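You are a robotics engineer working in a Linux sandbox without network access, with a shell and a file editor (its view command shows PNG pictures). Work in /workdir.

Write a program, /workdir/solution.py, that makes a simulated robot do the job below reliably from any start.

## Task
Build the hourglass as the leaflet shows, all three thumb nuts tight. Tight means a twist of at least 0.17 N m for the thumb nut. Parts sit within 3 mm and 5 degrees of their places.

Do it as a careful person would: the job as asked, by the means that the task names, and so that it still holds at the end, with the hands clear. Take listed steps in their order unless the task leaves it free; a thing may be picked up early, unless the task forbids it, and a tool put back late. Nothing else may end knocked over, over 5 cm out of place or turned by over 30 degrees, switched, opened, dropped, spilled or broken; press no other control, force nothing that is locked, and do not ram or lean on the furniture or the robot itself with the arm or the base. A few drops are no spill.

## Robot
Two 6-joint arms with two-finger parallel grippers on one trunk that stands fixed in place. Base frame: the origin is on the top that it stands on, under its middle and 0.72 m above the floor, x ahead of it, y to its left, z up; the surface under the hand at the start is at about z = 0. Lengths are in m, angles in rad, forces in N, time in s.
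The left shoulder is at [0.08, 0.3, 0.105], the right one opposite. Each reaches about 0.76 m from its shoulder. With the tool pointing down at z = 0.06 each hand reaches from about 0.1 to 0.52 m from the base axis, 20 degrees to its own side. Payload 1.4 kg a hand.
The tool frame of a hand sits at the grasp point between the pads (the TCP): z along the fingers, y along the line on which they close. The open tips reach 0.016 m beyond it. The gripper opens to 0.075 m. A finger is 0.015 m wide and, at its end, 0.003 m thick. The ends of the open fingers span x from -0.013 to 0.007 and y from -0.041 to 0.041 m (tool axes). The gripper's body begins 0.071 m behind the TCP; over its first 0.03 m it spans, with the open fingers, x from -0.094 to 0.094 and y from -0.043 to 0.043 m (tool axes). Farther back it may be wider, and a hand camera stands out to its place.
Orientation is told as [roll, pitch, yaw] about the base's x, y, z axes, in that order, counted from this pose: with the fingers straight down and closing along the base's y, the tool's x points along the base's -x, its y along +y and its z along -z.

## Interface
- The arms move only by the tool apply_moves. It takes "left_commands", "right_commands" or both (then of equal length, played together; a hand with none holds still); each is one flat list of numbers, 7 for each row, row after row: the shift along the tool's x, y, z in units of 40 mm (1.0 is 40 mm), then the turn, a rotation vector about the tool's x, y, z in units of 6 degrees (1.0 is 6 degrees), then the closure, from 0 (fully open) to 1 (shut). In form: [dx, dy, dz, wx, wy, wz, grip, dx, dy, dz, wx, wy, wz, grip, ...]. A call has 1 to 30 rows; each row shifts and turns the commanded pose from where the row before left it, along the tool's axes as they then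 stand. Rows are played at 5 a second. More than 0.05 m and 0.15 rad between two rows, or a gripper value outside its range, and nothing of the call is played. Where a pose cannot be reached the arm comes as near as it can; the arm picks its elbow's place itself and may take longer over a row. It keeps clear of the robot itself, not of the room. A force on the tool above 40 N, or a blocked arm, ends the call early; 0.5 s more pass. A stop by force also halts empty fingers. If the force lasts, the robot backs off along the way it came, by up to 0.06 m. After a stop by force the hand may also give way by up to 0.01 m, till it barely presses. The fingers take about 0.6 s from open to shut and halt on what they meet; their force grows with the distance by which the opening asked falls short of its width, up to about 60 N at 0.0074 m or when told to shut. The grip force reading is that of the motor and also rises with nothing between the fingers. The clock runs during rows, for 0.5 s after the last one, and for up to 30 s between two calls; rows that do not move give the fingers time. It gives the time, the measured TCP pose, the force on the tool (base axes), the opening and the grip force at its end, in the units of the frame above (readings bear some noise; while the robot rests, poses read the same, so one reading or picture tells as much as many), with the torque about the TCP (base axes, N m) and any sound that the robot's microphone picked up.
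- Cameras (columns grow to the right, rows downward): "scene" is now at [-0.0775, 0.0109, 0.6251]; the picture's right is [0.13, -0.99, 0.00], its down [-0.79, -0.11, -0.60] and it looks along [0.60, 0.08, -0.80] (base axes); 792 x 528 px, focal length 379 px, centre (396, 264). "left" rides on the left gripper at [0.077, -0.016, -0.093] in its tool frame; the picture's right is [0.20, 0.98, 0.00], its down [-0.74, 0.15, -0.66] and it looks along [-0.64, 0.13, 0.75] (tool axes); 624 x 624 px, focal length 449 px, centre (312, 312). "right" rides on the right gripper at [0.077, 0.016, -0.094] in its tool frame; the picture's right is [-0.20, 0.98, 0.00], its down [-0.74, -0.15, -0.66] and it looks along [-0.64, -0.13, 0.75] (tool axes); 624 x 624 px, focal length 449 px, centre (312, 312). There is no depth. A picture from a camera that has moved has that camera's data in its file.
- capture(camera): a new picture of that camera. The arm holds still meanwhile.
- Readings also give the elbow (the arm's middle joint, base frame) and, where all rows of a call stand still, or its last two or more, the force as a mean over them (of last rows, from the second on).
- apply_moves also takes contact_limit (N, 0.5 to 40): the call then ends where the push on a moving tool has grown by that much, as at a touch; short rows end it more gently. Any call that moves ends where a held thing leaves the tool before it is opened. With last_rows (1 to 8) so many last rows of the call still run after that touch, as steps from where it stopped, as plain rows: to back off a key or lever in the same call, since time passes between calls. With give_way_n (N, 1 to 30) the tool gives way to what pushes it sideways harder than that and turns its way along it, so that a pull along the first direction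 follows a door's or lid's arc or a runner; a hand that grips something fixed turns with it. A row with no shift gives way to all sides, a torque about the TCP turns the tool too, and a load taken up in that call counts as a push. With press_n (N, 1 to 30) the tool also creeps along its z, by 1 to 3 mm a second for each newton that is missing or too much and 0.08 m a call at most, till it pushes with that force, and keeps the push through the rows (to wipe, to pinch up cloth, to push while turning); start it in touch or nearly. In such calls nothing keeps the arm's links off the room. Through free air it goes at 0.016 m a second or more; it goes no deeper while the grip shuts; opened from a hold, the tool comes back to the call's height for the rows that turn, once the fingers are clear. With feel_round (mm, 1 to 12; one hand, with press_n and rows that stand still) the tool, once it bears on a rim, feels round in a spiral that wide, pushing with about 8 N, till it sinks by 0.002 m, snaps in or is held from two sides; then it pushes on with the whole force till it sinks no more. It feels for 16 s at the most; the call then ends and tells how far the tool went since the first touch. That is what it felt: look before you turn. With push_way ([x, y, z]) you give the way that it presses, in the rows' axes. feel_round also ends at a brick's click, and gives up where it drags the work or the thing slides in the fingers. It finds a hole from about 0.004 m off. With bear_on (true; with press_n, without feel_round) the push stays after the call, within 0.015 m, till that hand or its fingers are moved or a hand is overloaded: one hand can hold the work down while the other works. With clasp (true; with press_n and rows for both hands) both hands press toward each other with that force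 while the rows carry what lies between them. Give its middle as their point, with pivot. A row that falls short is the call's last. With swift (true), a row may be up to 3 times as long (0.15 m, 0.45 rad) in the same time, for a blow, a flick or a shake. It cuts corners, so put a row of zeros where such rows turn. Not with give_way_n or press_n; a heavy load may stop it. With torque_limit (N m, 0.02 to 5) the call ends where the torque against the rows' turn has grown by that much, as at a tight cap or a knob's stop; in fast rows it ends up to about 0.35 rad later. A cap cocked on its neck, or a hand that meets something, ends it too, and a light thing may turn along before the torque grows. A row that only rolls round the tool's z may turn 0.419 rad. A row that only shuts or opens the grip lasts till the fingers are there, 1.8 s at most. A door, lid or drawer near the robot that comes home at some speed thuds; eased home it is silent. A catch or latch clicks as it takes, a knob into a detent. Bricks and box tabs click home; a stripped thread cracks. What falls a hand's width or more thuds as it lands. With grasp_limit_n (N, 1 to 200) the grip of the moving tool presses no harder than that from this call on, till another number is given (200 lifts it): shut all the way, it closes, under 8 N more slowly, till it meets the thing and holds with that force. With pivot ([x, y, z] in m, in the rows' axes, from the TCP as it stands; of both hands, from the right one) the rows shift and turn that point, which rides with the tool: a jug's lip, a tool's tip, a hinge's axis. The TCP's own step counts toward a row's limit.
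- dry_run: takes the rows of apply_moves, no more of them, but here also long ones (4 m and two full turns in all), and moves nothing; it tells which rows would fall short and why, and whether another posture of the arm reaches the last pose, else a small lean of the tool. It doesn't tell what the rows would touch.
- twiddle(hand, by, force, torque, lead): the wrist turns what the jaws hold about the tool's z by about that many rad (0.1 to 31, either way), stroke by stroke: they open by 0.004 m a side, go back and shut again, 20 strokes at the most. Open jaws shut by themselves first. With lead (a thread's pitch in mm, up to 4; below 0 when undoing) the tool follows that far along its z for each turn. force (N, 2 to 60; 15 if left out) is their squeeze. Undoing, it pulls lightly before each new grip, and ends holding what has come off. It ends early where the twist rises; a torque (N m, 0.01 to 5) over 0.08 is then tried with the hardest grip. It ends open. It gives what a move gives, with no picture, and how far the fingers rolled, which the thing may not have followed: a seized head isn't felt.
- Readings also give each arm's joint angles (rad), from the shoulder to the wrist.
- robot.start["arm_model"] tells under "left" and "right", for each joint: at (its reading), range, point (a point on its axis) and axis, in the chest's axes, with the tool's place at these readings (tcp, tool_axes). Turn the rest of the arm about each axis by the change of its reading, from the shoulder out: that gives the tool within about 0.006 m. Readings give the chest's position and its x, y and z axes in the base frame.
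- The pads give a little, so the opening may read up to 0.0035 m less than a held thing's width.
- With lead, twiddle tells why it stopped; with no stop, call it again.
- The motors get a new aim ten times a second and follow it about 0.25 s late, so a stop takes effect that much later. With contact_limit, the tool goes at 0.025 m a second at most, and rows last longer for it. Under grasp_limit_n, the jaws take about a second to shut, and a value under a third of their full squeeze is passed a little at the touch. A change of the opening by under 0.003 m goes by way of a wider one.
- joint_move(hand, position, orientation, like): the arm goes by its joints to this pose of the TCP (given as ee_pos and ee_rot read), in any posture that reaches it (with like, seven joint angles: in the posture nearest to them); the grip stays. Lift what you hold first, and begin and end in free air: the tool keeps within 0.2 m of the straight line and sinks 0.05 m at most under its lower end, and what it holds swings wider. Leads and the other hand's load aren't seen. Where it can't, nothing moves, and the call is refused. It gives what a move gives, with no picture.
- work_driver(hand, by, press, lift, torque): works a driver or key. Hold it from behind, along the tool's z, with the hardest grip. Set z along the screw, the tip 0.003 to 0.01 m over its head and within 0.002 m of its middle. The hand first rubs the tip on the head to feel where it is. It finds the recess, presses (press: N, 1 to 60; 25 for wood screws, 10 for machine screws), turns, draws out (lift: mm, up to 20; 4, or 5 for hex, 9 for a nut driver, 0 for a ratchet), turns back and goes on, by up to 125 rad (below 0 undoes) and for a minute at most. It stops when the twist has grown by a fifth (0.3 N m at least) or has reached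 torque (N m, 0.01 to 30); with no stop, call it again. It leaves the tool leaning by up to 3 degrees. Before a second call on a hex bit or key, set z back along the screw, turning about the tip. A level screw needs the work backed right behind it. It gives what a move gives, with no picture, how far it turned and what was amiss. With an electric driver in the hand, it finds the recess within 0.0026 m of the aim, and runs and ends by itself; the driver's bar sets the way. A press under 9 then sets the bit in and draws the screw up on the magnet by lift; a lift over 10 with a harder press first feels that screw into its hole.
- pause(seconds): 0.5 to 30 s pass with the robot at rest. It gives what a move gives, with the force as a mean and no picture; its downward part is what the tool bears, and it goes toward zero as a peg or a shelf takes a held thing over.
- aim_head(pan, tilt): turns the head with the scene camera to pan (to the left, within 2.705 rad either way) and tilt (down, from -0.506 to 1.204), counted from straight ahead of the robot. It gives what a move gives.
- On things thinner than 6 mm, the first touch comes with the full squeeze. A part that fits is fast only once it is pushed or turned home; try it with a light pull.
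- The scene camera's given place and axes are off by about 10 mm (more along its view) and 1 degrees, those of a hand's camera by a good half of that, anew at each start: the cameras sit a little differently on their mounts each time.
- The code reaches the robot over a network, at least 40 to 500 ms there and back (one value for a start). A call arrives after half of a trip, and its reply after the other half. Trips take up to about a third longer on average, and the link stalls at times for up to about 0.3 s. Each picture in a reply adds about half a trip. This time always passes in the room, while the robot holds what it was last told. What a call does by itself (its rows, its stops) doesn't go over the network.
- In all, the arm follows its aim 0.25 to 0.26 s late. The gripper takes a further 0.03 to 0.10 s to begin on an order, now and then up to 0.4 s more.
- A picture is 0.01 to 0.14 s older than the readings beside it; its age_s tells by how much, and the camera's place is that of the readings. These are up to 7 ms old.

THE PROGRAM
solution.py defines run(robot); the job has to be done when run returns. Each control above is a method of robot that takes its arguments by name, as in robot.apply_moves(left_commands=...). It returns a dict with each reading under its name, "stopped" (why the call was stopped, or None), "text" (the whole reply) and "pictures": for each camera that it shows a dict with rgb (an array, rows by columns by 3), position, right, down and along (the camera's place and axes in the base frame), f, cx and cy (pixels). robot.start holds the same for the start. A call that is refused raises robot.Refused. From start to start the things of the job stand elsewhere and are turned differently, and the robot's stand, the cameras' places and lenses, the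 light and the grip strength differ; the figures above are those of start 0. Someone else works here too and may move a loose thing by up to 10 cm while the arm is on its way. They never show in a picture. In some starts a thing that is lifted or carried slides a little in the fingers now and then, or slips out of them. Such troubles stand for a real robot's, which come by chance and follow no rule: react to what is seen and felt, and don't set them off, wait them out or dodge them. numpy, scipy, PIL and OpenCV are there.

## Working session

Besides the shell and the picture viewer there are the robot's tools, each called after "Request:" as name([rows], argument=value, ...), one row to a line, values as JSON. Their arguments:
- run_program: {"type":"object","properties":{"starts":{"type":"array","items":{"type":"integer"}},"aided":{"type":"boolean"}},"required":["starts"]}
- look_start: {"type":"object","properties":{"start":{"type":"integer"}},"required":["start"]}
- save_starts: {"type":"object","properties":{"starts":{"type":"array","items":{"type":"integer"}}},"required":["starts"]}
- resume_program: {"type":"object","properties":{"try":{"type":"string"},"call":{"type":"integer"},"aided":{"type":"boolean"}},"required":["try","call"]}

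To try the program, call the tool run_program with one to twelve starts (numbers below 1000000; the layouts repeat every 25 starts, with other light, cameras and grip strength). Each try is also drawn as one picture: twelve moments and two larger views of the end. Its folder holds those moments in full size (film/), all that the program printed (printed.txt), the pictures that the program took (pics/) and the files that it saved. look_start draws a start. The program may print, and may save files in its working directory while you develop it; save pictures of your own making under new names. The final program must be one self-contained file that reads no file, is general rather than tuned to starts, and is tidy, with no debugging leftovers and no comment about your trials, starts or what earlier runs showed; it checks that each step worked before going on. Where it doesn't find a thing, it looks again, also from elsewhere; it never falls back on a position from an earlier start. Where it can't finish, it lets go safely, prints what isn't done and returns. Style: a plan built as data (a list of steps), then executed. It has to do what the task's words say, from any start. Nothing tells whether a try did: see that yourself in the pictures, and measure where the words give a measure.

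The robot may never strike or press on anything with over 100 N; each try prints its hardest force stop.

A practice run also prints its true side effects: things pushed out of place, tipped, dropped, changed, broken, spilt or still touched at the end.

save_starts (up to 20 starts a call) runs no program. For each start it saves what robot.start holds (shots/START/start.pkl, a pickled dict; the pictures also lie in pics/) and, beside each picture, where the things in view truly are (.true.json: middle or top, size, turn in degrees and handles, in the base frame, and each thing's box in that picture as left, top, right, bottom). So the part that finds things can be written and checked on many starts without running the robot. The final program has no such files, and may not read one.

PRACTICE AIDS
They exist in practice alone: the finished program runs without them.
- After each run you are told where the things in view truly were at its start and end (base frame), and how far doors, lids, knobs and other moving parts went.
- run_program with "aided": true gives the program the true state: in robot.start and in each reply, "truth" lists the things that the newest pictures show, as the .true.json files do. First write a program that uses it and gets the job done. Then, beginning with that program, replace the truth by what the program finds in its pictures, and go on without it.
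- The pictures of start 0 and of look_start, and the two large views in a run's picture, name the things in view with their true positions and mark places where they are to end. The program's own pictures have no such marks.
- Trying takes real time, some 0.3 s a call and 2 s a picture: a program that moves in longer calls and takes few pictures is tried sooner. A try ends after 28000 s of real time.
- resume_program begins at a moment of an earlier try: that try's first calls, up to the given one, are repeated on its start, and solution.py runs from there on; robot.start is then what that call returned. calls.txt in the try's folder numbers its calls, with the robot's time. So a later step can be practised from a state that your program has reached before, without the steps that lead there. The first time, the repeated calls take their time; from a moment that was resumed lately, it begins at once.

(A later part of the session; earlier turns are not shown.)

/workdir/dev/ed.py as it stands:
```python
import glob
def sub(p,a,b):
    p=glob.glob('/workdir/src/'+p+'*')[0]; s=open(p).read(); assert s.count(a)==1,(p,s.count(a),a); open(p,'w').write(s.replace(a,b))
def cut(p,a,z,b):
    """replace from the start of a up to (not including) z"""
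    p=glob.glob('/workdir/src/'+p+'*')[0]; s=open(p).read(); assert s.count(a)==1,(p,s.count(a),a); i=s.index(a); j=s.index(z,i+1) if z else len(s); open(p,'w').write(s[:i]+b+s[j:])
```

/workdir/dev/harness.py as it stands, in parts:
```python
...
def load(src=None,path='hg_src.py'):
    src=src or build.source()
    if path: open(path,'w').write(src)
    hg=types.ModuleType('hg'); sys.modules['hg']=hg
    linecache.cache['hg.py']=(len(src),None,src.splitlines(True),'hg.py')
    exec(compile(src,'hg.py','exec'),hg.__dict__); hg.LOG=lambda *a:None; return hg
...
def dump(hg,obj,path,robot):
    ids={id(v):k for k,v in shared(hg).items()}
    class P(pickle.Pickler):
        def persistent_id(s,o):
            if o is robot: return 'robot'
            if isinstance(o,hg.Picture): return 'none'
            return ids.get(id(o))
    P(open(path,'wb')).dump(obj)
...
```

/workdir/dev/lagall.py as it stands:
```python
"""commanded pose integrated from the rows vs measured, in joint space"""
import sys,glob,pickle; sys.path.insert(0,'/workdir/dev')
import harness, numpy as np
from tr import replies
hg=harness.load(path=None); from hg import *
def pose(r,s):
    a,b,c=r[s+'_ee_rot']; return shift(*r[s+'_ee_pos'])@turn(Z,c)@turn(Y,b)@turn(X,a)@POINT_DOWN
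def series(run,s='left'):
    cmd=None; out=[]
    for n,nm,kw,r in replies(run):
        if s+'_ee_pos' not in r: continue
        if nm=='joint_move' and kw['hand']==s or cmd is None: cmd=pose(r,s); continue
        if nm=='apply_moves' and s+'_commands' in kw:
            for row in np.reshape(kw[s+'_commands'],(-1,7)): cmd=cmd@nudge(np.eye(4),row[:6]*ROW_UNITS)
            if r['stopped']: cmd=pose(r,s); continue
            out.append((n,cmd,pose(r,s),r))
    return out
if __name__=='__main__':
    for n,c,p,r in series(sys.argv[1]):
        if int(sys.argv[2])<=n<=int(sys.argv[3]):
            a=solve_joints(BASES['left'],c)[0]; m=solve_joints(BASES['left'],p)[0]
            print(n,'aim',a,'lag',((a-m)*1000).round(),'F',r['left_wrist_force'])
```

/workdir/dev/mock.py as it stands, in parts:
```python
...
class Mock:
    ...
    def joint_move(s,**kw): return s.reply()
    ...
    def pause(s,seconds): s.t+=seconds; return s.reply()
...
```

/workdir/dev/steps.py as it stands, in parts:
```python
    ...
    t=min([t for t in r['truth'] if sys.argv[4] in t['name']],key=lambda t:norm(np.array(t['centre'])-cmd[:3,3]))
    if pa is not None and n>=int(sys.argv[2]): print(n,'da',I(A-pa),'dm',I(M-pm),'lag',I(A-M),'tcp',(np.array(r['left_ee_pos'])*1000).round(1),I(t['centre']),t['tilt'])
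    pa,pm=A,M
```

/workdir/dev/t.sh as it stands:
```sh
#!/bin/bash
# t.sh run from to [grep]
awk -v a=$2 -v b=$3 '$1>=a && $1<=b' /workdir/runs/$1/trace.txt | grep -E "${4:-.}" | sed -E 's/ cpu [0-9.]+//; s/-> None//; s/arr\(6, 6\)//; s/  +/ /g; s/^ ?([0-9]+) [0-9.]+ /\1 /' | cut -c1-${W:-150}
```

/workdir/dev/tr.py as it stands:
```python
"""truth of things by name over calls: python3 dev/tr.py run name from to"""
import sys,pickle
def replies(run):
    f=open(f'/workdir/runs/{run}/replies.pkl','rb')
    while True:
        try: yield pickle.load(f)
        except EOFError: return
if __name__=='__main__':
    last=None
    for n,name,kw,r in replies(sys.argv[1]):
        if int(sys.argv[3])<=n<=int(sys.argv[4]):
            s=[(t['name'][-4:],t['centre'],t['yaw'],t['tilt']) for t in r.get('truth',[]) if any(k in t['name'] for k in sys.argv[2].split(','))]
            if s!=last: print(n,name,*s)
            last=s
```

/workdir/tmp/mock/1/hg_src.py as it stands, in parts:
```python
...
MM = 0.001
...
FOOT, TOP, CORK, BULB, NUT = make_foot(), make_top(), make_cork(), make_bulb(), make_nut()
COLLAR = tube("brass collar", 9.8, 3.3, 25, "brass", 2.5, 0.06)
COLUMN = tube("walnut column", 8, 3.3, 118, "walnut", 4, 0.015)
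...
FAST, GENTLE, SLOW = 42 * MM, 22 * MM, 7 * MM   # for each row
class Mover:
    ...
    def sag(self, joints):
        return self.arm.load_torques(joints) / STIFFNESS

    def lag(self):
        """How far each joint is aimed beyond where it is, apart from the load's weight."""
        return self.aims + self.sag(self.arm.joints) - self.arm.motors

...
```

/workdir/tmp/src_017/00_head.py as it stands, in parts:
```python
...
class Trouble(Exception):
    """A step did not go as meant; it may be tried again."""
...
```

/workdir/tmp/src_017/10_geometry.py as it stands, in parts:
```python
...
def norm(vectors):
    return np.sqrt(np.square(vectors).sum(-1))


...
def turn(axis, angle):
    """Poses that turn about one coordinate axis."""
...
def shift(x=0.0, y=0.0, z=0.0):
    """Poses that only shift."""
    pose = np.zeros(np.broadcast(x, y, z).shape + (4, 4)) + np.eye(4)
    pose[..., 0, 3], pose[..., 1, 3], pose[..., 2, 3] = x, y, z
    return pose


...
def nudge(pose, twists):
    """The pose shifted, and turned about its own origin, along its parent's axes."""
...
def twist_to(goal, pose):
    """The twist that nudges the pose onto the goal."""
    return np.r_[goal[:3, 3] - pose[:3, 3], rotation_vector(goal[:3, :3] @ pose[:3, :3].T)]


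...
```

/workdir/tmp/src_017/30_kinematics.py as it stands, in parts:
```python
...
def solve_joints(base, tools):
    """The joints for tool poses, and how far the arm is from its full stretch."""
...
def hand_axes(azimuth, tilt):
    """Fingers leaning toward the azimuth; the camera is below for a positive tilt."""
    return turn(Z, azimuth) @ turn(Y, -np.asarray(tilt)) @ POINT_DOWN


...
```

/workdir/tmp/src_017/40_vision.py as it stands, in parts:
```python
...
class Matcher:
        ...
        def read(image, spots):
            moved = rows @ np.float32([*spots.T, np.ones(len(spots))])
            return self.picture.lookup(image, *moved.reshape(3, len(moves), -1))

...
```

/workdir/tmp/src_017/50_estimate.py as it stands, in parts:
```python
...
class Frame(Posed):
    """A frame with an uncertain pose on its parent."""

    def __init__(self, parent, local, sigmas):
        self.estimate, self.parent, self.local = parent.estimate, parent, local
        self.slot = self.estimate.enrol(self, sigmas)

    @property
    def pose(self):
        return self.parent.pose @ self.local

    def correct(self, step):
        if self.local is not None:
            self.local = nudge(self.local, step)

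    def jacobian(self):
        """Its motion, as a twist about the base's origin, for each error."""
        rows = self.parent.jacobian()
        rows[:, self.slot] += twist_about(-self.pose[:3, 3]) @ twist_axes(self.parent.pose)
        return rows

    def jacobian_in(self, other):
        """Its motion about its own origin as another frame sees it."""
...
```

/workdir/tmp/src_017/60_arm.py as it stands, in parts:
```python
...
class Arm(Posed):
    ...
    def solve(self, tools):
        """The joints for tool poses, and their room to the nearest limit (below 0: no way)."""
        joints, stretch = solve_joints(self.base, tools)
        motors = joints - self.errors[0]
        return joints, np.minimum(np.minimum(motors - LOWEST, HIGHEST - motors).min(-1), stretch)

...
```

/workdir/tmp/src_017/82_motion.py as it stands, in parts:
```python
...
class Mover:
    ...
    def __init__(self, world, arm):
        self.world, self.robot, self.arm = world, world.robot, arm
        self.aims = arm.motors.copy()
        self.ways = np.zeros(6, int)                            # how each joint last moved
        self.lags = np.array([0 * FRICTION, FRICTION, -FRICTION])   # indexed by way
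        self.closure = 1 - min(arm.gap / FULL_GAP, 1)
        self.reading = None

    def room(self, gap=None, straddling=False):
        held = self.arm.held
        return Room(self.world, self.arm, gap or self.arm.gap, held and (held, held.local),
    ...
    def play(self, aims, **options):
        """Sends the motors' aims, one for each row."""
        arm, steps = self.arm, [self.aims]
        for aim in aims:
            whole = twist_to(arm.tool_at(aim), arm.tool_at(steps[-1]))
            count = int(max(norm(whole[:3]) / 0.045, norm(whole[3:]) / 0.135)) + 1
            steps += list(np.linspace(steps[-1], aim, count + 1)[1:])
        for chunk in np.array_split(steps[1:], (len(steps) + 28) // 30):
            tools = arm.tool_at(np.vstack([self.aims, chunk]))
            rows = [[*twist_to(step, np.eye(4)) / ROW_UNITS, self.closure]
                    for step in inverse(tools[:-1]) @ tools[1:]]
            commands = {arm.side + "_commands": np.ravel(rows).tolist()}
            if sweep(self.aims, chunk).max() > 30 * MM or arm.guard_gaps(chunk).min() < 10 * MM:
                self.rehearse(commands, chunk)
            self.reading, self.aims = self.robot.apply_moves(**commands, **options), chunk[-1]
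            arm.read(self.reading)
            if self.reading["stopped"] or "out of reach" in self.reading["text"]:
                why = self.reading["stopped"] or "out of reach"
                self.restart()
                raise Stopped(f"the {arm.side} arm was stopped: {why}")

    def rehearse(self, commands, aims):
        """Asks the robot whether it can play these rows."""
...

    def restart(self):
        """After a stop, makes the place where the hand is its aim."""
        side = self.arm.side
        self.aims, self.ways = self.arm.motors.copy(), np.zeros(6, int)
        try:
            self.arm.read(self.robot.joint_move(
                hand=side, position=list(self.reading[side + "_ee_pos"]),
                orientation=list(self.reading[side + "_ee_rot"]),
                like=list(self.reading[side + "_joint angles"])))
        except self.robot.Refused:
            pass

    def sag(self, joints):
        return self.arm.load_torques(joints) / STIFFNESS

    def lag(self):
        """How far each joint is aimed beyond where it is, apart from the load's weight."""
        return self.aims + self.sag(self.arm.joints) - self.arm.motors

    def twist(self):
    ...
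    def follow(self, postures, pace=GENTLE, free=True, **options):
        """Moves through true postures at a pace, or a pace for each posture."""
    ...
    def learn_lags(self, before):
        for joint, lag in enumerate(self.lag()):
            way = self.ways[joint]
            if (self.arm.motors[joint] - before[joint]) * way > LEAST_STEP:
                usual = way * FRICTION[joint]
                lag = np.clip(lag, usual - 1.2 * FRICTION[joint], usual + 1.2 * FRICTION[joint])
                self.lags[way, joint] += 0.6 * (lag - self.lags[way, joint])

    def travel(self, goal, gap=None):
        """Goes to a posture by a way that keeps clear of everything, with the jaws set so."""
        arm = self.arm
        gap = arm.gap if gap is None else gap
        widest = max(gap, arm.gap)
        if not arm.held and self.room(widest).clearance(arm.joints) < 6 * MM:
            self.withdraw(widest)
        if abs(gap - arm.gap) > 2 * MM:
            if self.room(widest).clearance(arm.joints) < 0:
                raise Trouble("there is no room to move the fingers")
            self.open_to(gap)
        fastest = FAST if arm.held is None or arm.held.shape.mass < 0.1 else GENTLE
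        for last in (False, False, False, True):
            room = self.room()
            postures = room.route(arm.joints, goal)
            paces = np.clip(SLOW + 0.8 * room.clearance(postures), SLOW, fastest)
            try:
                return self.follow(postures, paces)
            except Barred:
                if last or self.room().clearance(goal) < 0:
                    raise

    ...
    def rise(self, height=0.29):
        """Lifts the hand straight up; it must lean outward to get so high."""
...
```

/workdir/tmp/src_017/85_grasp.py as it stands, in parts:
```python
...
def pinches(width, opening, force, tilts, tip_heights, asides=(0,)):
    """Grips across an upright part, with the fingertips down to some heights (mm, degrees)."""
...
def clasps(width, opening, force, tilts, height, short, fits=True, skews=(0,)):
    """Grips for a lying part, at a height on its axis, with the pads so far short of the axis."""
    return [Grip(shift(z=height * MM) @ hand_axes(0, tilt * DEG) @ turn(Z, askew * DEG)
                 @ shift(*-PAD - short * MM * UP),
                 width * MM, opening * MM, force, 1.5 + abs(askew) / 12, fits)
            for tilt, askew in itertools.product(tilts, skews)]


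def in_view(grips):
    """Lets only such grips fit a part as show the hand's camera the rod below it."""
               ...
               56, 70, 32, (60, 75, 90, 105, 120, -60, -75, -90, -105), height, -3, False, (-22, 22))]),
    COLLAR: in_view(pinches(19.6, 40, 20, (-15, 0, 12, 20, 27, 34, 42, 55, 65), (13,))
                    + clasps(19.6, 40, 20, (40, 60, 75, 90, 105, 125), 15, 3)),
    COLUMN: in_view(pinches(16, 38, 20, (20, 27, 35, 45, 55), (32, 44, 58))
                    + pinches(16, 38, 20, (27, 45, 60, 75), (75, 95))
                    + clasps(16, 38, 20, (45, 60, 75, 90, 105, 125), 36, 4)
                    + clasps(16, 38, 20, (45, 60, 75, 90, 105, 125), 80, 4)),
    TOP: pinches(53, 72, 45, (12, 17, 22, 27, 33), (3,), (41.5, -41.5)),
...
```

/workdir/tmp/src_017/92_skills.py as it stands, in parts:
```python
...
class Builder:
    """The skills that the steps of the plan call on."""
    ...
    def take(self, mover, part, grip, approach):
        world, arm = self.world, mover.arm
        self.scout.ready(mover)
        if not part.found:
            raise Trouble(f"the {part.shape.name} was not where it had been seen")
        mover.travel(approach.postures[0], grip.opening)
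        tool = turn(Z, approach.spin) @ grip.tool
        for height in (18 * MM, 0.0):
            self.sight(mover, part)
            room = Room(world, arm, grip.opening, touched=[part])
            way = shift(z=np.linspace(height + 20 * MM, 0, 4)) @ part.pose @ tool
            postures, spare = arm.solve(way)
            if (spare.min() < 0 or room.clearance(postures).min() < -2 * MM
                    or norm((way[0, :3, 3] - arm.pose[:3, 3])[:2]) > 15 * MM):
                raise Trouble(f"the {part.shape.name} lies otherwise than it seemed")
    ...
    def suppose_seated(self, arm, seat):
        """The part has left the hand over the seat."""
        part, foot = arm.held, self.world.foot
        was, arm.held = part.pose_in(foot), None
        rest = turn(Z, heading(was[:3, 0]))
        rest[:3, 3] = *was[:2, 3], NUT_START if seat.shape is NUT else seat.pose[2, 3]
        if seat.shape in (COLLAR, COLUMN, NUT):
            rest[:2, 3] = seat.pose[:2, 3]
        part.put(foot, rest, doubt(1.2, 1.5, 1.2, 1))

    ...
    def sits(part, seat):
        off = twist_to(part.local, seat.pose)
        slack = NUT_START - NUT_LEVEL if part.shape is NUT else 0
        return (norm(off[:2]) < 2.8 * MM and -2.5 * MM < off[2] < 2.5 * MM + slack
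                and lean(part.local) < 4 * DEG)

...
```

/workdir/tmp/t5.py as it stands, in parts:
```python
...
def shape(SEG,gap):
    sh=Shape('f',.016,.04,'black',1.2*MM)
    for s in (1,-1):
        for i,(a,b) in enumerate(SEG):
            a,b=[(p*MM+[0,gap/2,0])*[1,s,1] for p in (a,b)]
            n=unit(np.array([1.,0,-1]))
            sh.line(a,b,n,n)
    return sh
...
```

```bash
cd /workdir; W=170 dev/t.sh 017_start61 440 485 | grep -v settle | head -40; echo; W=150 dev/t.sh 017_start63 430 452 | head -24
```

```text
444 look left foot(0,1,-0) bulb(-2,1,1)
452 look left foot(0,1,-0) bulb(-1,1,1 t2/2)
460 look left foot(0,1,-0) bulb(-1,1,0 t2/3)
461 dip [-0.003 0. ] 0.006 0.005021 [-0.003 0.015 0.006 -0.016 0.003 0.006]
462 dip [-0.003 0. ] 0.01 0.007951 [-0.004 0.017 0.006 -0.016 0.001 0.006]
463 look left foot(0,1,-0) bulb(-0,0,0 t2/3)
463 is_on [-3.292 0.258 3.429] 7.571
466 release left bulb
467 open_to 0.036 calls 1
469 withdraw calls 2
469 locate bulb bulb
470 look left leaf(7,2,-0)
470 view left [0.458 0.124 0.09 ] 0.2 bulb [[0.348 0.126 0.189]]
472 travel [-0.194 0.113 1.583 0.864 0.562 1.729] None calls 2
473 look left foot(0,1,-0) top(0,1,0) leaf(6,1,-0) bulb(1,-0,1 t3/0) coll(1,1,-1)
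473 view left [0.452 0.129 0.091] 0.2 bulb [[0.348 0.126 0.189],[0.474 0.266 0.229]]
475 travel [-0.74 0.541 0.987 1.399 -0.321 1.825] None calls 2
476 look left foot(0,1,-0) top(0,1,0) bulb(1,-0,1 t2/0) coll(1,1,-1)
476 view left [0.452 0.129 0.091] 0.2 bulb [[0.348 0.126 0.189],[0.474 0.266 0.229],[0.468 0.103 0.292]]
478 travel [-0.596 -0.242 2.143 0.484 -0.234 0.806] None calls 2
479 look left foot(0,1,-0) top(0,1,0) leaf(5,1,-0) bulb(2,-0,-1) coll(1,1,-1)
479 PRINT the glass bulb doesn't sit right; trying again
479 recover bulb
481 withdraw calls 2
481 === step 3 stand the bulb in the ring
481 pick_up bulb
481 choose_pick World [bulb] bulb False -> <0.6 left [453. 129. 89.] tilt 35> calls 0
481 take left bulb Grip <0.3 >
482 open_to 0.046 calls 1
484 travel [-0.328 0.295 1.121 1.168 0.309 0.455] 0.046 calls 3
485 look left leaf(5,1,-0) bulb(2,0,-1)

430 travel [-1.016 -0.794 2.438 1.187 -0.162 -0.467] 0.04 calls 3
431 look left foot(-1,6,-0) top(1,5,0) bulb(-1,6,1) colu(-3,10,0) coll(-2,5,-0) nut(-2,5,0) colu(-3,10,0) nut(0,8,0) coll(-1,6,-0)
431 discover board
433 glide P[128.4 205.1 49.9] 0.022 calls 2
440 TEXT left hand would fall short: row 1 (row 1: the arm would meet the robot's body; short by 0.014 m and 0.052 rad; no clear posture reaches the l
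440 settle P[128.4 205.1 48.4] [0.128 0.205 0.048] -> EXC calls 7
440 PRINT the left arm can't go the way that was planned; trying again
440 recover collar
442 withdraw calls 2
442 === step 7 put a collar on rod 3
442 pick_up collar
442 choose_pick World [collar] collar False -> <9.2 left [131. 204. 13.] tilt 27> calls 0
442 take left collar Grip <4.3 >
444 travel [-1.128 -0.914 2.483 1.175 -0.261 -0.551] 0.04 calls 2
445 look left foot(-1,6,-0) top(1,5,-0) bulb(-1,6,1) colu(-3,10,0) coll(-2,5,-0) nut(-2,5,0) colu(-3,9,0) nut(0,7,0) colu(-3,8,1) coll(-1,6,-0) ring(-
445 discover board
446 TEXT left hand would fall short: row 4, 5 (row 4: the arm would meet the robot's body; short by 0.004 m and 0.0 rad; no clear posture reaches the 
446 glide P[127.6 205.4 49.9] 0.022 -> EXC calls 1
446 PRINT the left arm can't go the way that was planned; trying again
446 recover collar
448 withdraw calls 2
448 === step 7 put a collar on rod 3
448 pick_up collar
448 choose_pick World [collar] collar False -> <12.3 left [131. 204. 13.] tilt 20> calls 0
```

```bash
cd /workdir; cat dev/lagck.py | head -40; sed -n 1,142p src/10_geometry.py | grep -n "^def \|^class " ; grep -n "def joint_move" -A14 dev/mock.py
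```

```text
"""aims and lags from a checkpoint on: lagck.py run from to"""
import sys,glob; sys.path.insert(0,'/workdir/dev')
from lagall import *
def go(run,a,b,s='left'):
    ck=max(f for f in glob.glob(f'/workdir/runs/{run}/ck/*') if int(f.split('/')[-1][:4])<=a)
    B,k,n0=harness.undump(hg,ck); arm=B.movers[s].arm; cmd=arm.tool_at(B.movers[s].aims)
    for n,nm,kw,r in replies(run):
        if n<=n0 or n>b or s+'_ee_pos' not in r: continue
        if nm=='joint_move' and kw['hand']==s: continue
        if nm=='apply_moves' and s+'_commands' in kw:
            R=np.reshape(kw[s+'_commands'],(-1,7))
            for row in R: cmd=cmd@nudge(np.eye(4),row[:6]*ROW_UNITS)
            if r['stopped']: cmd=pose(r,s)
            if n>=a: yield n,len(R),solve_joints(arm.base,cmd)[0],solve_joints(arm.base,pose(r,s))[0],r,cmd
if __name__=='__main__':
    for n,k,A,M,r,cmd in go(sys.argv[1],int(sys.argv[2]),int(sys.argv[3])):
        print(n,k,'aim',(A*1000).round().astype(int),'m',(M*1000).round().astype(int),'lag',((A-M)*1000).round().astype(int),'F',r['left_wrist_force'])
3:def norm(vectors):
7:def unit(vectors):
11:def dot(a, b):
15:def cross(a, b):
19:def wrap(angle, period=2 * np.pi):
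23:def turn(axis, angle):
34:def shift(x=0.0, y=0.0, z=0.0):
41:def inverse(pose):
45:def carry(pose, points):
50:def skew(vectors):
54:def rotation(vectors):
60:def rotation_vector(matrix):
66:def nudge(pose, twists):
75:def twist_to(goal, pose):
80:def twist_about(point):
87:def twist_axes(pose):
92:def lean(pose):
97:def heading(vector):
101:def circle(count):
109:class Solid:
42:    def joint_move(s,**kw): return s.reply()
43-    def dry_run(s,**kw):
44-        for side,m in s.arms.items():
45-            cmd=m.cmd
46-            for i,row in enumerate(np.reshape(kw.get(side+'_commands',[]),(-1,7))):
47-                cmd=cmd@nudge(np.eye(4),np.r_[row[:3]*.04,row[3:6]*6*DEG])
48-                if m.a.guard_gaps(m.a.solve(cmd)[0][None])[0]<-.001: return {'stopped':None,side+' hand would fall short':'row %d'%(i+1)}
49-        return {'stopped':None}
50-    def pause(s,seconds): s.t+=seconds; return s.reply()
51-    def drop(s,t):
52-        L=inverse(s.foot.pose)@t.pose; xy=L[:2,3]; rod=RODS[norm(RODS-xy).argmin()]; z=0; upright=lean(t.pose)<.6
53-        if t.shape in (COLLAR,COLUMN,NUT) and norm(rod-xy)<.005: xy=rod; z={COLLAR:.018,COLUMN:.043,NUT:min(.179,t.pose[2,3]) if t.on else .179}[t.shape]; t.on=True
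54-        elif norm(xy)<.005: xy=0*xy; z={CORK:.155 if L[2,3]>.1 else .013,BULB:.014,TOP:.161}[t.shape]
55-        elif norm(xy)<.067: z=.018
56-        if z==0 and not upright:
```

```bash
cd /workdir; cat > dev/jm.py <<'E'
import sys,glob; sys.path.insert(0,'/workdir/dev')
from lagall import *
for d in sorted(glob.glob('/workdir/runs/%s_*'%sys.argv[1])):
    run=d.split('/')[-1]; prev=None; out=[]
    for n,nm,kw,r in replies(run):
        if nm=='joint_move':
            s=kw['hand']; e=twist_to(pose(r,s),pose(prev,s))
            out.append('%d:%.1fmm/%.1fd/%.1fs'%(n,norm(e[:3])*1000,np.degrees(norm(e[3:])),r['time_s']-prev['time_s'])); last=r
        if 'left_ee_pos' in r: prev=r
    print(run[-2:],' '.join(out[:9]))
print(last['text'][:600])
E
python3 dev/jm.py 017
```

```text
50 484:2.2mm/1.3d/0.8s 1509:0.5mm/0.1d/0.8s 1800:0.5mm/0.9d/0.8s 1821:1.5mm/0.6d/0.8s 1831:0.4mm/1.3d/0.8s
51 1132:0.0mm/0.0d/0.8s 1147:0.9mm/1.1d/0.9s 1168:0.5mm/0.9d/0.9s 1183:0.6mm/0.8d/0.9s 1194:0.5mm/1.5d/0.9s 1207:0.4mm/1.2d/0.9s 1446:0.1mm/0.0d/0.9s
55 719:4.6mm/0.6d/1.1s 1168:1.2mm/0.6d/1.0s
59 1035:2.7mm/1.2d/0.9s 1702:0.1mm/0.0d/0.9s
60 
61 997:0.2mm/0.1d/0.8s
63 942:0.1mm/0.0d/0.8s 965:0.4mm/1.7d/0.9s 975:0.2mm/0.1d/0.8s 988:0.1mm/0.2d/0.9s 997:0.2mm/0.3d/0.9s 1006:0.1mm/0.7d/0.8s 1019:0.2mm/0.6d/0.8s 1037:0.2mm/1.1d/0.8s 1270:0.1mm/0.3d/0.9s
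65 
66 1184:0.0mm/0.1d/0.9s 1436:0.1mm/0.7d/1.3s 1741:0.0mm/0.1d/0.8s 1771:0.5mm/1.9d/0.8s 1781:0.5mm/1.9d/0.8s 1791:0.9mm/2.3d/0.8s 1812:0.5mm/2.0d/0.8s
68 2087:0.7mm/0.1d/0.8s 2315:0.2mm/0.0d/0.8s 2688:0.7mm/0.6d/0.8s
71 2318:0.1mm/0.5d/0.9s 2615:0.2mm/0.5d/0.8s
74 
time_s: 3577.0
left_ee_pos: [0.3893, 0.1754, 0.1922]
left_ee_rot: [-0.051, -0.559, 0.469]
left_wrist_force: [0.9, 0.0, 0.3]
left_ft_torque: [0.15, 0.07, 0.02]
left_finger_gap: 0.0235
left_gripper_force: 19.3
left_joint angles: [0.463, 0.072, 0.0, 1.515, 1.157, 1.976, 0.834]
left_elbow: [0.0976, 0.2807, 0.3665]
right_ee_pos: [0.3335, -0.3038, 0.3014]
right_ee_rot: [-0.023, -0.586, 0.007]
right_wrist_force: [0.1, -0.1, -0.5]
right_ft_torque: [-0.01, 0.0, -0.04]
right_finger_gap: 0.0749
right_gripper_force: 0.0
right_joint angles: [-0.002, -0.145, 0.0, 1.269, 1.431, 1.588, -0.007]
right_elbow: [0
```

```bash
cd /workdir; cat > dev/scat.py <<'E'
import sys,glob; sys.path.insert(0,'/workdir/dev')
from lagall import *
from collections import defaultdict
S=defaultdict(list)
for d in sorted(glob.glob('/workdir/runs/%s_*'%sys.argv[1])):
    run=d.split('/')[-1]; s='left'; base=BASES[s]; cmd=None; M0=None; last={}; way=np.zeros(6,int); A0=None
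    for n,nm,kw,r in replies(run):
        if s+'_ee_pos' not in r: continue
        if cmd is None: cmd=pose(r,s); M0=A0=solve_joints(base,cmd)[0]; continue
        if nm=='apply_moves' and s+'_commands' in kw:
            R=np.reshape(kw[s+'_commands'],(-1,7))
            for row in R: cmd=cmd@nudge(np.eye(4),row[:6]*ROW_UNITS)
            if r['stopped']: cmd=pose(r,s); last={}
            A=solve_joints(base,cmd)[0]; M=solve_joints(base,pose(r,s))[0]
            small=len(R)==2 and r['left_finger_gap']<0.03
            for j in range(6):
                dm=M[j]-M0[j]
                if abs(A[j]-A0[j])>0.0005:
                    w=int(np.sign(A[j]-A0[j]))
                    if small and (j,w) in last and n-last[j,w][1]<25:
                        kind='on' if w==way[j] else 'rev'
                        want=A[j]-last[j,w][0]-M0[j]
                        if want*w>0.0005: S[j,kind].append((want*w,dm*w))
                    if dm*w>0.001: last[j,w]=(A[j]-M[j],n)
                    way[j]=w
            M0,A0=M,A
for k in sorted(S):
    v=np.array(S[k])*1000; e=v[:,1]-v[:,0]
    print(k,len(v),'want med %.1f'%np.median(v[:,0]),'err pct',np.percentile(e,[5,25,50,75,95]).round(1),'rms(clip) %.1f'%np.sqrt(np.mean(np.clip(e,-10,10)**2)))
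E
python3 dev/scat.py 017
```

```text
(0, 'on') 269 want med 2.4 err pct [-6.  -2.4 -0.9  0.4  3.1] rms(clip) 2.8
(0, 'rev') 444 want med 1.7 err pct [-4.1 -2.2 -1.1 -0.1  1.2] rms(clip) 2.3
(1, 'on') 3819 want med 4.9 err pct [-12.7  -4.9  -2.    0.7   6.2] rms(clip) 5.1
(1, 'rev') 931 want med 4.7 err pct [-12.1  -4.2  -1.3   1.    7. ] rms(clip) 4.9
(2, 'on') 2030 want med 5.9 err pct [-19.6  -7.8  -2.5   1.7   9.1] rms(clip) 6.4
(2, 'rev') 510 want med 7.3 err pct [-21.   -9.6  -3.9   0.2   8.5] rms(clip) 6.7
(3, 'on') 1945 want med 5.9 err pct [-15.4  -6.8  -2.7   1.    8.4] rms(clip) 6.0
(3, 'rev') 436 want med 6.2 err pct [-17.6  -8.1  -3.6  -0.2   5.1] rms(clip) 6.2
(4, 'on') 1703 want med 4.7 err pct [-8.6 -3.8 -1.4  0.8  5. ] rms(clip) 4.1
(4, 'rev') 319 want med 4.4 err pct [-30.8  -5.6  -2.2   0.    2.5] rms(clip) 5.2
(5, 'on') 3973 want med 9.3 err pct [-8.  -3.  -0.3  2.8  7.7] rms(clip) 4.5
(5, 'rev') 2800 want med 8.2 err pct [-9.8 -4.2 -1.3  1.3  6. ] rms(clip) 4.6
```

```bash
cd /workdir; ls dev runs | tr '\n' ' ' | cut -c1-1800
```

```text
dev: __pycache__ bias.py build.py bulbd.py ck.py dip.py dips.py dipstat.py dipxy.py draw.py ed.py ef.py harness.py inhand.py jm.py kin.py lagall.py lagck.py lagv.py lay.py mock.py mocks.sh mont.py moved.py mv.py prof.py rd.py resume.txt scat.py seat.py st.py steps.py sv.py t.sh tops.py tq.py tr.py whypick.py xp.py zoom.py  runs: 003_start0 004_start1 004_start4 004_start7 004_start8 005_start1 005_start9 006_start1 008_start1 008_start26 008_start9 009_start9 010_start1 010_start3 010_start9 011_start0 011_start1 011_start26 011_start9 012_start1 012_start10 012_start11 012_start13 012_start19 012_start23 012_start4 012_start5 013_start1 013_start5 013_start9 014_start7 014_start9 015_start27 015_start28 015_start29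 015_start31 015_start37 015_start39 015_start42 015_start45 015_start47 016_start39 017_start50 017_start51 017_start55 017_start59 017_start60 017_start61 017_start63 017_start65 017_start66 017_start68 017_start71 017_start74 
```

```bash
cd /workdir; cat > tmp/e1.py <<'E'
import sys; sys.path.insert(0,'/workdir/dev')
from ed import *
# drift
sub('82','''        self.reading = None

    def room''','''        self.reading = None
        self.calls = 0   # since the aims were last set outright

    def room''')
sub('82','''            arm.read(self.reading)
            if self.reading["stopped"] or "out of reach" in self.reading["text"]:
                why = self.reading["stopped"] or "out of reach"
                self.restart()
''','''            arm.read(self.reading)
            self.calls += 1
            if self.reading["stopped"] or "out of reach" in self.reading["text"]:
                why = self.reading["stopped"] or "out of reach"
                self.aims = arm.motors.copy()
                self.restart()
''')
cut('82','    def restart(self):','    def sag(','''    def restart(self):
        """Makes the place where the hand is its aim."""
        side, motors = self.arm.side, self.arm.motors.copy()
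        with contextlib.suppress(self.robot.Refused):
            self.arm.read(self.robot.joint_move(
                hand=side, position=list(self.reading[side + "_ee_pos"]),
                orientation=list(self.reading[side + "_ee_rot"]),
                like=list(self.reading[side + "_joint angles"])))
            self.aims, self.ways, self.calls = motors, np.zeros(6, int), 0

    def refresh(self):
        """The sum of many rows drifts from the robot's own; a restart now and then ends that."""
        if self.calls > 30 and not self.is_laden():
            self.restart()

    def is_laden(self):
        return self.arm.held is not None and self.arm.held.shape.mass > 0.1

''')
sub('82','''        fastest = FAST if arm.held is None or arm.held.shape.mass < 0.1 else GENTLE
''','''        self.refresh()
        fastest = GENTLE if self.is_laden() else FAST
''')
# lost things raise Trouble
sub('50','''    @property
    def middle(self):''','''    @property
    def pose(self):
        if self.local is None:
            raise Trouble(f"the {self.shape.name} has been lost from sight")
        return self.parent.pose @ self.local

    @property
    def middle(self):''')
sub('92','''        if not part.found:
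            raise Trouble(f"the {part.shape.name} was not where it had been seen")
        mover.travel(approach.postures[0], grip.opening)
''','''        mover.travel(arm.solve(shift(z=approach.hover) @ part.pose @ turn(Z, approach.spin) @ grip.tool)[0], grip.opening)
''') if False else None
# columns
sub('85','''    COLUMN: in_view(pinches(16, 38, 20, (20, 27, 35, 45, 55), (32, 44, 58))
                    + pinches(16, 38, 20, (27, 45, 60, 75), (75, 95))
                    + clasps(16, 38, 20, (45, 60, 75, 90, 105, 125), 36, 4)
                    + clasps(16, 38, 20, (45, 60, 75, 90, 105, 125), 80, 4)),''','''    COLUMN: in_view(pinches(16, 38, 48, (20, 27, 35, 45, 55), (32, 44, 58))
                    + pinches(16, 38, 48, (27, 45, 60, 75), (75, 95))
                    + clasps(16, 38, 48, (45, 60, 75, 90, 105, 125), 36, 4)
                    + clasps(16, 38, 48, (45, 60, 75, 90, 105, 125), 80, 4)),''')
sub('85','''pinches(19.6, 40, 20, (-15''','''pinches(19.6, 40, 35, (-15''')
sub('85','''clasps(19.6, 40, 20, (40''','''clasps(19.6, 40, 35, (40''')
# seated
sub('92','''        if seat.shape in (COLLAR, COLUMN, NUT):
            rest[:2, 3]''','''        if seat.shape in (COLLAR, COLUMN, TOP, NUT):
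            rest[:2, 3]''')
sub('92','norm(off[:2]) < 2.8 * MM and','norm(off[:2]) < 3.5 * MM and')
E
python3 tmp/e1.py
cat > solution.py <<'E'
import sys, os
sys.path.insert(0, '/workdir/dev')
import harness, numpy as np, pickle
def after(hg, spy):
    pass
def run(robot):
    hg = harness.load()
    b = hg.Builder(robot); m = b.movers['left']; arm = m.arm; dice = np.random.default_rng(int(robot.start['left_joint angles'][3]*1000))
    m.rise()
    tool = hg.shift(0.36, 0.22, 0.25) @ hg.turn(2, -0.3) @ hg.hand_axes(0, 40*hg.DEG)
    m.follow(arm.solve(tool)[0][None]); home = arm.motors.copy(); out = []
    for i in range(260):
        style = i % 4
        js = dice.choice(6, 3, replace=False); steps = np.zeros(6)
        steps[js] = np.sign(dice.normal(size=3) + (home - arm.motors)[js] / 0.01) * dice.uniform(1.5, 6, 3) * 1e-3 * np.array([1,1,1,1.5,1.5,2])[js]
        ways = np.sign(steps).astype(int); onward = ways == m.ways
        lags = np.where(onward, ways * np.maximum(ways * m.lag(), 0.6 * hg.FRICTION), 0.8 * m.lags[ways, range(6)])
        aim = np.where(ways != 0, arm.motors + steps + lags, m.aims); a0 = m.aims.copy(); lag0 = m.lag()
        before, m.ways = arm.motors, np.where(ways != 0, ways, m.ways)
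        pre = aim - steps * 1.0 - ways * 0.002
        pre = np.where(onward, a0, pre)
        rows = [[aim, aim], list(np.linspace(a0, aim, 7)[1:]) + [aim], [pre, pre] + list(np.linspace(pre, aim, 6)[1:]) + [aim], [pre] + [aim] * 6][style]
        m.play(rows); m.learn_lags(before); first = arm.motors.copy()
        if i % 3 == 0: arm.read(robot.pause(seconds=1.0))
        out.append((style, steps, onward, first - before, arm.motors - before, lag0, m.lag(), aim - a0))
    pickle.dump(out, open('steps.pkl', 'wb'))
E
```

```text
(no output)
```

Request:
run_program(starts=[1,9], aided=true)

```text
start 1: the program ran to its end; ended at 715 s after 351 calls; force stops 0; side effects: none; picture: runs/018_start1/film.png
truly, at the start (base frame, m): marble foot middle [0.412, 0.139, 0.092], turned 120.0 degrees; glass bulb middle [0.538, 0.43, 0.076], turned 76.0 degrees; cork ring middle [0.443, 0.397, 0.006], turned 58.0 degrees; cork ring middle [0.214, 0.429, 0.006], turned 154.0 degrees; marble top middle [0.195, -0.092, 0.006], turned -69.0 degrees; brass collar middle [0.216, 0.261, 0.013], turned 86.0 degrees; walnut column middle [0.574, 0.337, 0.067], turned -138.0 degrees; brass collar middle [0.335, 0.322, 0.013], turned 37.0 degrees; walnut column middle [0.529, 0.297, 0.067], turned -138.0 degrees; brass collar middle [0.36, -0.044, 0.013], turned -47.0 degrees; walnut column middle [0.485, 0.257, 0.067], turned -138.0 degrees; thumb nut middle [0.293, 0.364, 0.009], turned -102.0 degrees; thumb nut middle [0.278, 0.17, 0.009], turned 81.0 degrees; thumb nut middle [0.085, 0.151, 0.009], turned 111.0 degrees; leaflet middle [0.54, -0.042, 0.133], turned -135.0 degrees
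truly, at the end (base frame, m): marble foot middle [0.412, 0.139, 0.092], turned 120.0 degrees; glass bulb middle [0.538, 0.43, 0.076], turned 76.0 degrees; cork ring middle [0.443, 0.397, 0.006], turned 58.0 degrees; cork ring middle [0.214, 0.429, 0.006], turned 154.0 degrees; marble top middle [0.195, -0.092, 0.006], turned -69.0 degrees; brass collar middle [0.216, 0.261, 0.013], turned 86.0 degrees; walnut column middle [0.574, 0.337, 0.067], turned -138.0 degrees; brass collar middle [0.335, 0.322, 0.013], turned 37.0 degrees; walnut column middle [0.529, 0.297, 0.067], turned -138.0 degrees; brass collar middle [0.36, -0.044, 0.013], turned -47.0 degrees; walnut column middle [0.485, 0.257, 0.067], turned -138.0 degrees; thumb nut middle [0.293, 0.364, 0.009], turned -102.0 degrees; thumb nut middle [0.278, 0.17, 0.009], turned 81.0 degrees; thumb nut middle [0.085, 0.151, 0.009], turned 111.0 degrees; parts board middle [0.556, 0.267, 0.012], turned -138.0 degrees; leaflet middle [0.54, -0.042, 0.133], turned -135.0 degrees

start 9: the program ran to its end; ended at 617 s after 353 calls; force stops 0; side effects: none; picture: runs/018_start9/film.png
truly, at the start (base frame, m): marble foot middle [0.422, 0.226, 0.092], turned 144.0 degrees; glass bulb middle [0.634, 0.259, 0.084], turned 55.0 degrees; cork ring middle [0.459, 0.47, 0.006], turned 51.0 degrees; cork ring middle [0.496, 0.056, 0.006], turned -128.0 degrees; marble top middle [0.356, -0.023, 0.006], turned -147.0 degrees; brass collar middle [0.295, 0.326, 0.013], turned -59.0 degrees; walnut column middle [0.635, 0.425, 0.067], turned -124.0 degrees; brass collar middle [0.227, -0.06, 0.013], turned -100.0 degrees; walnut column middle [0.602, 0.375, 0.067], turned -124.0 degrees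; brass collar middle [0.47, 0.104, 0.013], turned 23.0 degrees; walnut column middle [0.568, 0.325, 0.067], turned -124.0 degrees; thumb nut middle [0.201, 0.024, 0.009], turned 150.0 degrees; thumb nut middle [0.436, 0.371, 0.009], turned 16.0 degrees; thumb nut middle [0.208, 0.287, 0.009], turned -162.0 degrees; leaflet middle [0.639, -0.026, 0.133], turned -135.0 degrees
truly, at the end (base frame, m): marble foot middle [0.422, 0.226, 0.092], turned 144.0 degrees; glass bulb middle [0.634, 0.259, 0.084], turned 55.0 degrees; cork ring middle [0.459, 0.47, 0.006], turned 51.0 degrees; cork ring middle [0.496, 0.056, 0.006], turned -128.0 degrees; marble top middle [0.356, -0.023, 0.006], turned -147.0 degrees; brass collar middle [0.295, 0.326, 0.013], turned -59.0 degrees; walnut column middle [0.635, 0.425, 0.067], turned -124.0 degrees; brass collar middle [0.227, -0.06, 0.013], turned -100.0 degrees; walnut column middle [0.602, 0.375, 0.067], turned -124.0 degrees; brass collar middle [0.47, 0.104, 0.013], turned 23.0 degrees; walnut column middle [0.568, 0.325, 0.067], turned -124.0 degrees; thumb nut middle [0.201, 0.024, 0.009], turned 150.0 degrees; thumb nut middle [0.436, 0.371, 0.009], turned 16.0 degrees; thumb nut middle [0.208, 0.287, 0.009], turned -162.0 degrees; parts board middle [0.635, 0.352, 0.012], turned -124.0 degrees; leaflet middle [0.639, -0.026, 0.133], turned -135.0 degrees
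```

```bash
cd /workdir; cat > dev/stepstat.py <<'E'
import pickle,glob,sys,numpy as np
np.set_printoptions(precision=1,suppress=True,linewidth=200)
for f in sorted(glob.glob('/workdir/runs/%s_*/steps.pkl'%sys.argv[1])):
    D=pickle.load(open(f,'rb'))[12:]; print(f)
    for st in sorted({d[0] for d in D}):
        row=[]
        for on in (True,False):
            for j in range(6):
                e=np.array([(d[3][j]-d[1][j])*np.sign(d[1][j]) for d in D if d[0]==st and d[1][j]!=0 and d[2][j]==on])*1000
                row.append('%+.1f±%.1f'%(e.mean(),e.std()) if len(e) else '-')
            row.append('|')
        print(st,*row)
    print('idle rms',[round(float(np.std([d[3][j] for d in D if d[1][j]==0]))*1000,2) for j in range(6)],'creep',np.std([d[4]-d[3] for d in D],0)*1000*3**.5)
E
python3 dev/stepstat.py 018
```

```text
/workdir/runs/018_start1/steps.pkl
0 -2.2±2.1 -1.2±2.4 -2.1±3.5 -2.4±4.3 +2.9±5.7 -1.7±3.6 | +0.6±1.5 -2.9±1.2 -2.7±1.7 -5.3±1.6 -2.4±2.6 -3.1±2.3 |
1 -2.0±1.5 -0.6±3.1 -0.2±5.0 -2.8±3.3 -1.3±3.3 -0.6±4.5 | +0.5±2.8 -3.3±1.4 -2.6±2.2 -3.1±3.1 -1.6±2.1 -3.4±2.2 |
2 -1.8±2.3 -0.7±3.3 -1.4±2.0 -1.2±4.4 -1.2±4.0 -0.4±2.9 | +1.4±2.8 -2.1±1.9 -3.1±1.7 -2.6±3.8 -1.8±3.5 -2.9±3.3 |
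3 -1.8±1.8 -2.1±2.8 -2.0±2.9 -2.3±2.8 -2.5±3.5 -2.4±4.8 | +0.4±2.4 -3.2±1.4 -2.0±2.1 -3.2±2.6 -2.1±1.9 -3.3±2.1 |
idle rms [1.64, 1.73, 2.32, 2.46, 2.86, 2.73] creep [0.8 0.8 1.1 1.1 1.2 1.2]
/workdir/runs/018_start9/steps.pkl
0 -1.7±2.8 -1.9±2.1 -1.5±3.5 -2.2±3.9 -1.6±4.3 -1.5±3.2 | +1.4±1.7 -2.6±1.6 -2.1±2.5 -5.7±2.2 -1.9±1.4 -4.2±3.3 |
1 -1.4±2.3 -1.0±2.5 -1.4±3.8 -1.1±3.9 -2.3±3.5 -1.7±5.2 | +0.7±2.5 -2.8±1.5 -3.0±3.3 -3.7±2.4 -1.2±4.0 -2.3±2.8 |
2 -1.7±2.5 -0.4±2.8 -0.0±4.8 -1.3±3.8 -0.8±4.5 -1.7±3.1 | +1.1±2.3 -2.4±1.2 -1.8±1.7 -3.9±2.4 -1.7±2.6 -3.0±2.8 |
3 -0.2±3.2 -2.3±2.3 -1.8±3.6 -2.8±3.8 -2.4±4.3 +0.9±3.4 | +0.9±1.7 -3.2±1.6 -2.6±2.0 -3.6±2.8 -1.5±2.8 -1.3±3.6 |
idle rms [1.87, 2.16, 1.76, 2.73, 2.67, 2.88] creep [0.6 0.7 1.  1.1 1.  1.1]
```

```bash
cd /workdir; cat > tmp/a.py <<'E'
import pickle,numpy as np
np.set_printoptions(precision=1,suppress=True,linewidth=200)
D=pickle.load(open('/workdir/runs/018_start1/steps.pkl','rb'))
for j in (1,3):
    print('joint',j)
    for d in D[100:132]:
        print(d[0],'want %5.1f daim %6.1f moved %5.1f (+%4.1f) lag %5.1f -> %5.1f'%tuple(1000*x for x in (d[1][j],d[7][j],d[3][j],d[4][j]-d[3][j],d[5][j],d[6][j])),'' )
E
python3 tmp/a.py | pr -2 -t -w 140
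```

```text
joint 1								      joint 3
0 want	 0.0 daim    0.0 moved	-2.0 (+ 0.0) lag  11.0 ->  13.0	      0 want   5.0 daim	  33.8 moved  -0.8 (+ 0.0) lag -19.5 ->	 15.1
1 want	 4.1 daim    4.1 moved	 4.4 (+ 0.0) lag  13.0 ->  12.6	      1 want   0.0 daim	   0.0 moved   5.3 (+ 0.0) lag	15.1 ->	  9.8
2 want	 0.0 daim    0.0 moved	 0.7 (+-1.0) lag  12.6 ->  12.9	      2 want  -2.7 daim	 -25.9 moved   0.6 (+-1.9) lag	 9.8 -> -14.8
3 want	 2.6 daim    2.6 moved	 0.8 (+ 0.0) lag  12.9 ->  14.7	      3 want   0.0 daim	   0.0 moved   2.0 (+ 0.0) lag -14.8 -> -16.8
0 want	 5.3 daim    5.3 moved	 5.5 (+ 0.0) lag  14.7 ->  14.5	      0 want  -8.1 daim	  -8.1 moved  -1.8 (+ 0.0) lag -16.8 -> -23.1
1 want	 0.0 daim    0.0 moved	 2.5 (+ 0.7) lag  14.5 ->  11.2	      1 want   4.0 daim	  35.4 moved   5.5 (+ 2.1) lag -23.1 ->	  4.8
2 want	-3.2 daim  -18.0 moved	-2.1 (+ 0.0) lag  11.2 ->  -4.6	      2 want   0.0 daim	   0.0 moved  -1.3 (+ 0.0) lag	 4.8 ->	  6.0
3 want	 0.0 daim    0.0 moved	 0.4 (+ 0.0) lag  -4.6 ->  -5.0	      3 want  -5.3 daim	 -27.8 moved   0.5 (+ 0.0) lag	 6.0 -> -22.3
0 want	-5.0 daim   -7.8 moved	-4.1 (+-1.3) lag  -5.0 ->  -7.4	      0 want   0.0 daim	   0.0 moved  -0.4 (+-0.9) lag -22.3 -> -20.9
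1 want	 0.0 daim    0.0 moved	-1.2 (+ 0.0) lag  -7.4 ->  -6.2	      1 want   0.0 daim	   0.0 moved  -0.8 (+ 0.0) lag -20.9 -> -20.2
2 want	 0.0 daim    0.0 moved	-0.6 (+ 0.0) lag  -6.2 ->  -5.5	      2 want   0.0 daim	   0.0 moved  -2.2 (+ 0.0) lag -20.2 -> -18.0
3 want	 0.0 daim    0.0 moved	-0.9 (+ 0.0) lag  -5.5 ->  -4.6	      3 want  -4.3 daim	  -4.3 moved  -1.3 (+ 0.0) lag -18.0 -> -21.0
0 want	 5.0 daim   19.7 moved	 1.8 (+ 0.0) lag  -4.6 ->  13.2	      0 want  -5.6 daim	  -5.6 moved  -3.0 (+ 0.0) lag -21.0 -> -23.6
1 want	 2.9 daim    2.9 moved	 1.1 (+ 0.0) lag  13.2 ->  15.0	      1 want  -6.1 daim	  -6.1 moved  -3.6 (+ 0.0) lag -23.6 -> -26.1
2 want	 3.2 daim    3.2 moved	 4.2 (+-0.1) lag  15.0 ->  14.1	      2 want  -8.0 daim	  -8.0 moved  -9.7 (+-0.5) lag -26.1 -> -23.9
3 want	-2.9 daim  -22.7 moved	-0.8 (+ 0.0) lag  14.1 ->  -7.8	      3 want   0.0 daim	   0.0 moved  -0.9 (+ 0.0) lag -23.9 -> -23.1
0 want	 4.0 daim   22.6 moved	 1.2 (+ 0.0) lag  -7.8 ->  13.7	      0 want   4.5 daim	  34.2 moved   0.6 (+ 0.0) lag -23.1 ->	 10.5
1 want	 0.0 daim    0.0 moved	 1.2 (+-1.2) lag  13.7 ->  13.7	      1 want   0.0 daim	   0.0 moved   0.5 (+-2.0) lag	10.5 ->	 12.0
2 want	 1.7 daim    1.7 moved	 0.6 (+ 0.0) lag  13.7 ->  14.8	      2 want   0.0 daim	   0.0 moved   2.4 (+ 0.0) lag	12.0 ->	  9.6
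3 want	 0.0 daim    0.0 moved	 1.1 (+ 0.0) lag  14.8 ->  13.7	      3 want   0.0 daim	   0.0 moved  -0.5 (+ 0.0) lag	 9.6 ->	 10.1
0 want	 0.0 daim    0.0 moved	 2.6 (+-0.5) lag  13.7 ->  11.7	      0 want   0.0 daim	   0.0 moved   0.6 (+-0.7) lag	10.1 ->	 10.2
1 want	-3.5 daim  -20.8 moved	-0.1 (+ 0.0) lag  11.7 ->  -9.0	      1 want   5.9 daim	   5.9 moved   6.1 (+ 0.0) lag	10.2 ->	 10.0
2 want	-3.2 daim   -3.2 moved	-3.0 (+ 0.0) lag  -9.0 ->  -9.3	      2 want   0.0 daim	   0.0 moved   0.0 (+ 0.0) lag	10.0 ->	 10.0
3 want	 0.0 daim    0.0 moved	-2.7 (+ 0.4) lag  -9.3 ->  -7.0	      3 want   5.1 daim	   5.3 moved   1.8 (+ 1.0) lag	10.0 ->	 12.5
0 want	-6.0 daim   -6.8 moved	-4.9 (+ 0.0) lag  -7.0 ->  -8.9	      0 want  -5.2 daim	 -37.2 moved  -2.4 (+ 0.0) lag	12.5 -> -22.3
1 want	 0.0 daim    0.0 moved	-2.3 (+ 0.0) lag  -8.9 ->  -6.6	      1 want  -3.7 daim	  -3.7 moved  -6.2 (+ 0.0) lag -22.3 -> -19.8
2 want	 2.9 daim   19.2 moved	 1.6 (+-0.4) lag  -6.6 ->  11.4	      2 want   0.0 daim	   0.0 moved  -2.7 (+-0.7) lag -19.8 -> -16.3
3 want	 3.1 daim    3.1 moved	 0.2 (+ 0.0) lag  11.4 ->  14.3	      3 want   0.0 daim	   0.0 moved  -0.0 (+ 0.0) lag -16.3 -> -16.3
0 want	 1.7 daim    1.7 moved	 1.2 (+ 0.0) lag  14.3 ->  14.8	      0 want   8.0 daim	  33.9 moved   2.1 (+ 0.0) lag -16.3 ->	 15.4
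1 want	 0.0 daim    0.0 moved	-0.5 (+-0.5) lag  14.8 ->  15.8	      1 want   0.0 daim	   0.0 moved   0.9 (+-1.0) lag	15.4 ->	 15.6
2 want	 0.0 daim    0.0 moved	-0.6 (+ 0.0) lag  15.8 ->  16.4	      2 want  -7.4 daim	 -37.9 moved  -7.9 (+ 0.0) lag	15.6 -> -14.5
3 want	 4.4 daim    4.4 moved	 5.2 (+ 0.0) lag  16.4 ->  15.6	      3 want   0.0 daim	   0.0 moved   1.2 (+ 0.0) lag -14.5 -> -15.7
```

```bash
cd /workdir; cat > tmp/a.py <<'E'
import sys,glob; sys.path.insert(0,'/workdir/dev')
from lagall import *
np.set_printoptions(precision=1,suppress=True,linewidth=200)
R=[(n,nm,kw,r) for n,nm,kw,r in replies('017_start50') if 'left_ee_pos' in r]
for s in ('left','right'):
    M=np.array([solve_joints(BASES[s],pose(r,s))[0] for n,nm,kw,r in R]); J=np.array([np.delete(r[s+'_joint angles'],2) for n,nm,kw,r in R])
    P=np.array([np.r_[r[s+'_ee_pos'],r[s+'_ee_rot']] for n,nm,kw,r in R])
    k=slice(300,1500)
    print(s,M[400].round(3)*1000,J[400]*1000)
    if s=='right':
        print(' std M',M[k].std(0)*1000,'J',J[k].std(0)*1000,'P',P[k].std(0)*1000); print(P[400:408]*1000); print(J[400:408]*1000)
    else:
        A=np.c_[J[k],np.ones(1200)]; c=np.linalg.lstsq(A,M[k],rcond=None)[0]; print(c.round(2)); print('res',(M[k]-A@c).std(0)*1000)
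print(R[400][3].keys()); print(R[400][3]['left_ee_pos'],R[400][3]['left_ee_rot'],R[400][3]['left_joint angles'])
E
python3 tmp/a.py
```

```text
left [ -997.  -305.  1897.  1090. -1072. -1175.] [ 998. -305. 1897. 1089. 2642. 1175.]Traceback (most recent call last):
  File "/workdir/tmp/a.py", line 13, in <module>
    A=np.c_[J[k],np.ones(1200)]; c=np.linalg.lstsq(A,M[k],rcond=None)[0]; print(c.round(2)); print('res',(M[k]-A@c).std(0)*1000)
      ~~~~~^^^^^^^^^^^^^^^^^^^^
    res = self.concatenate(tuple(objs), axis=axis)
ValueError: all the input array dimensions except for the concatenation axis must match exactly, but along dimension 0, the array at index 0 has size 910 and the array at index 1 has size 1200
```

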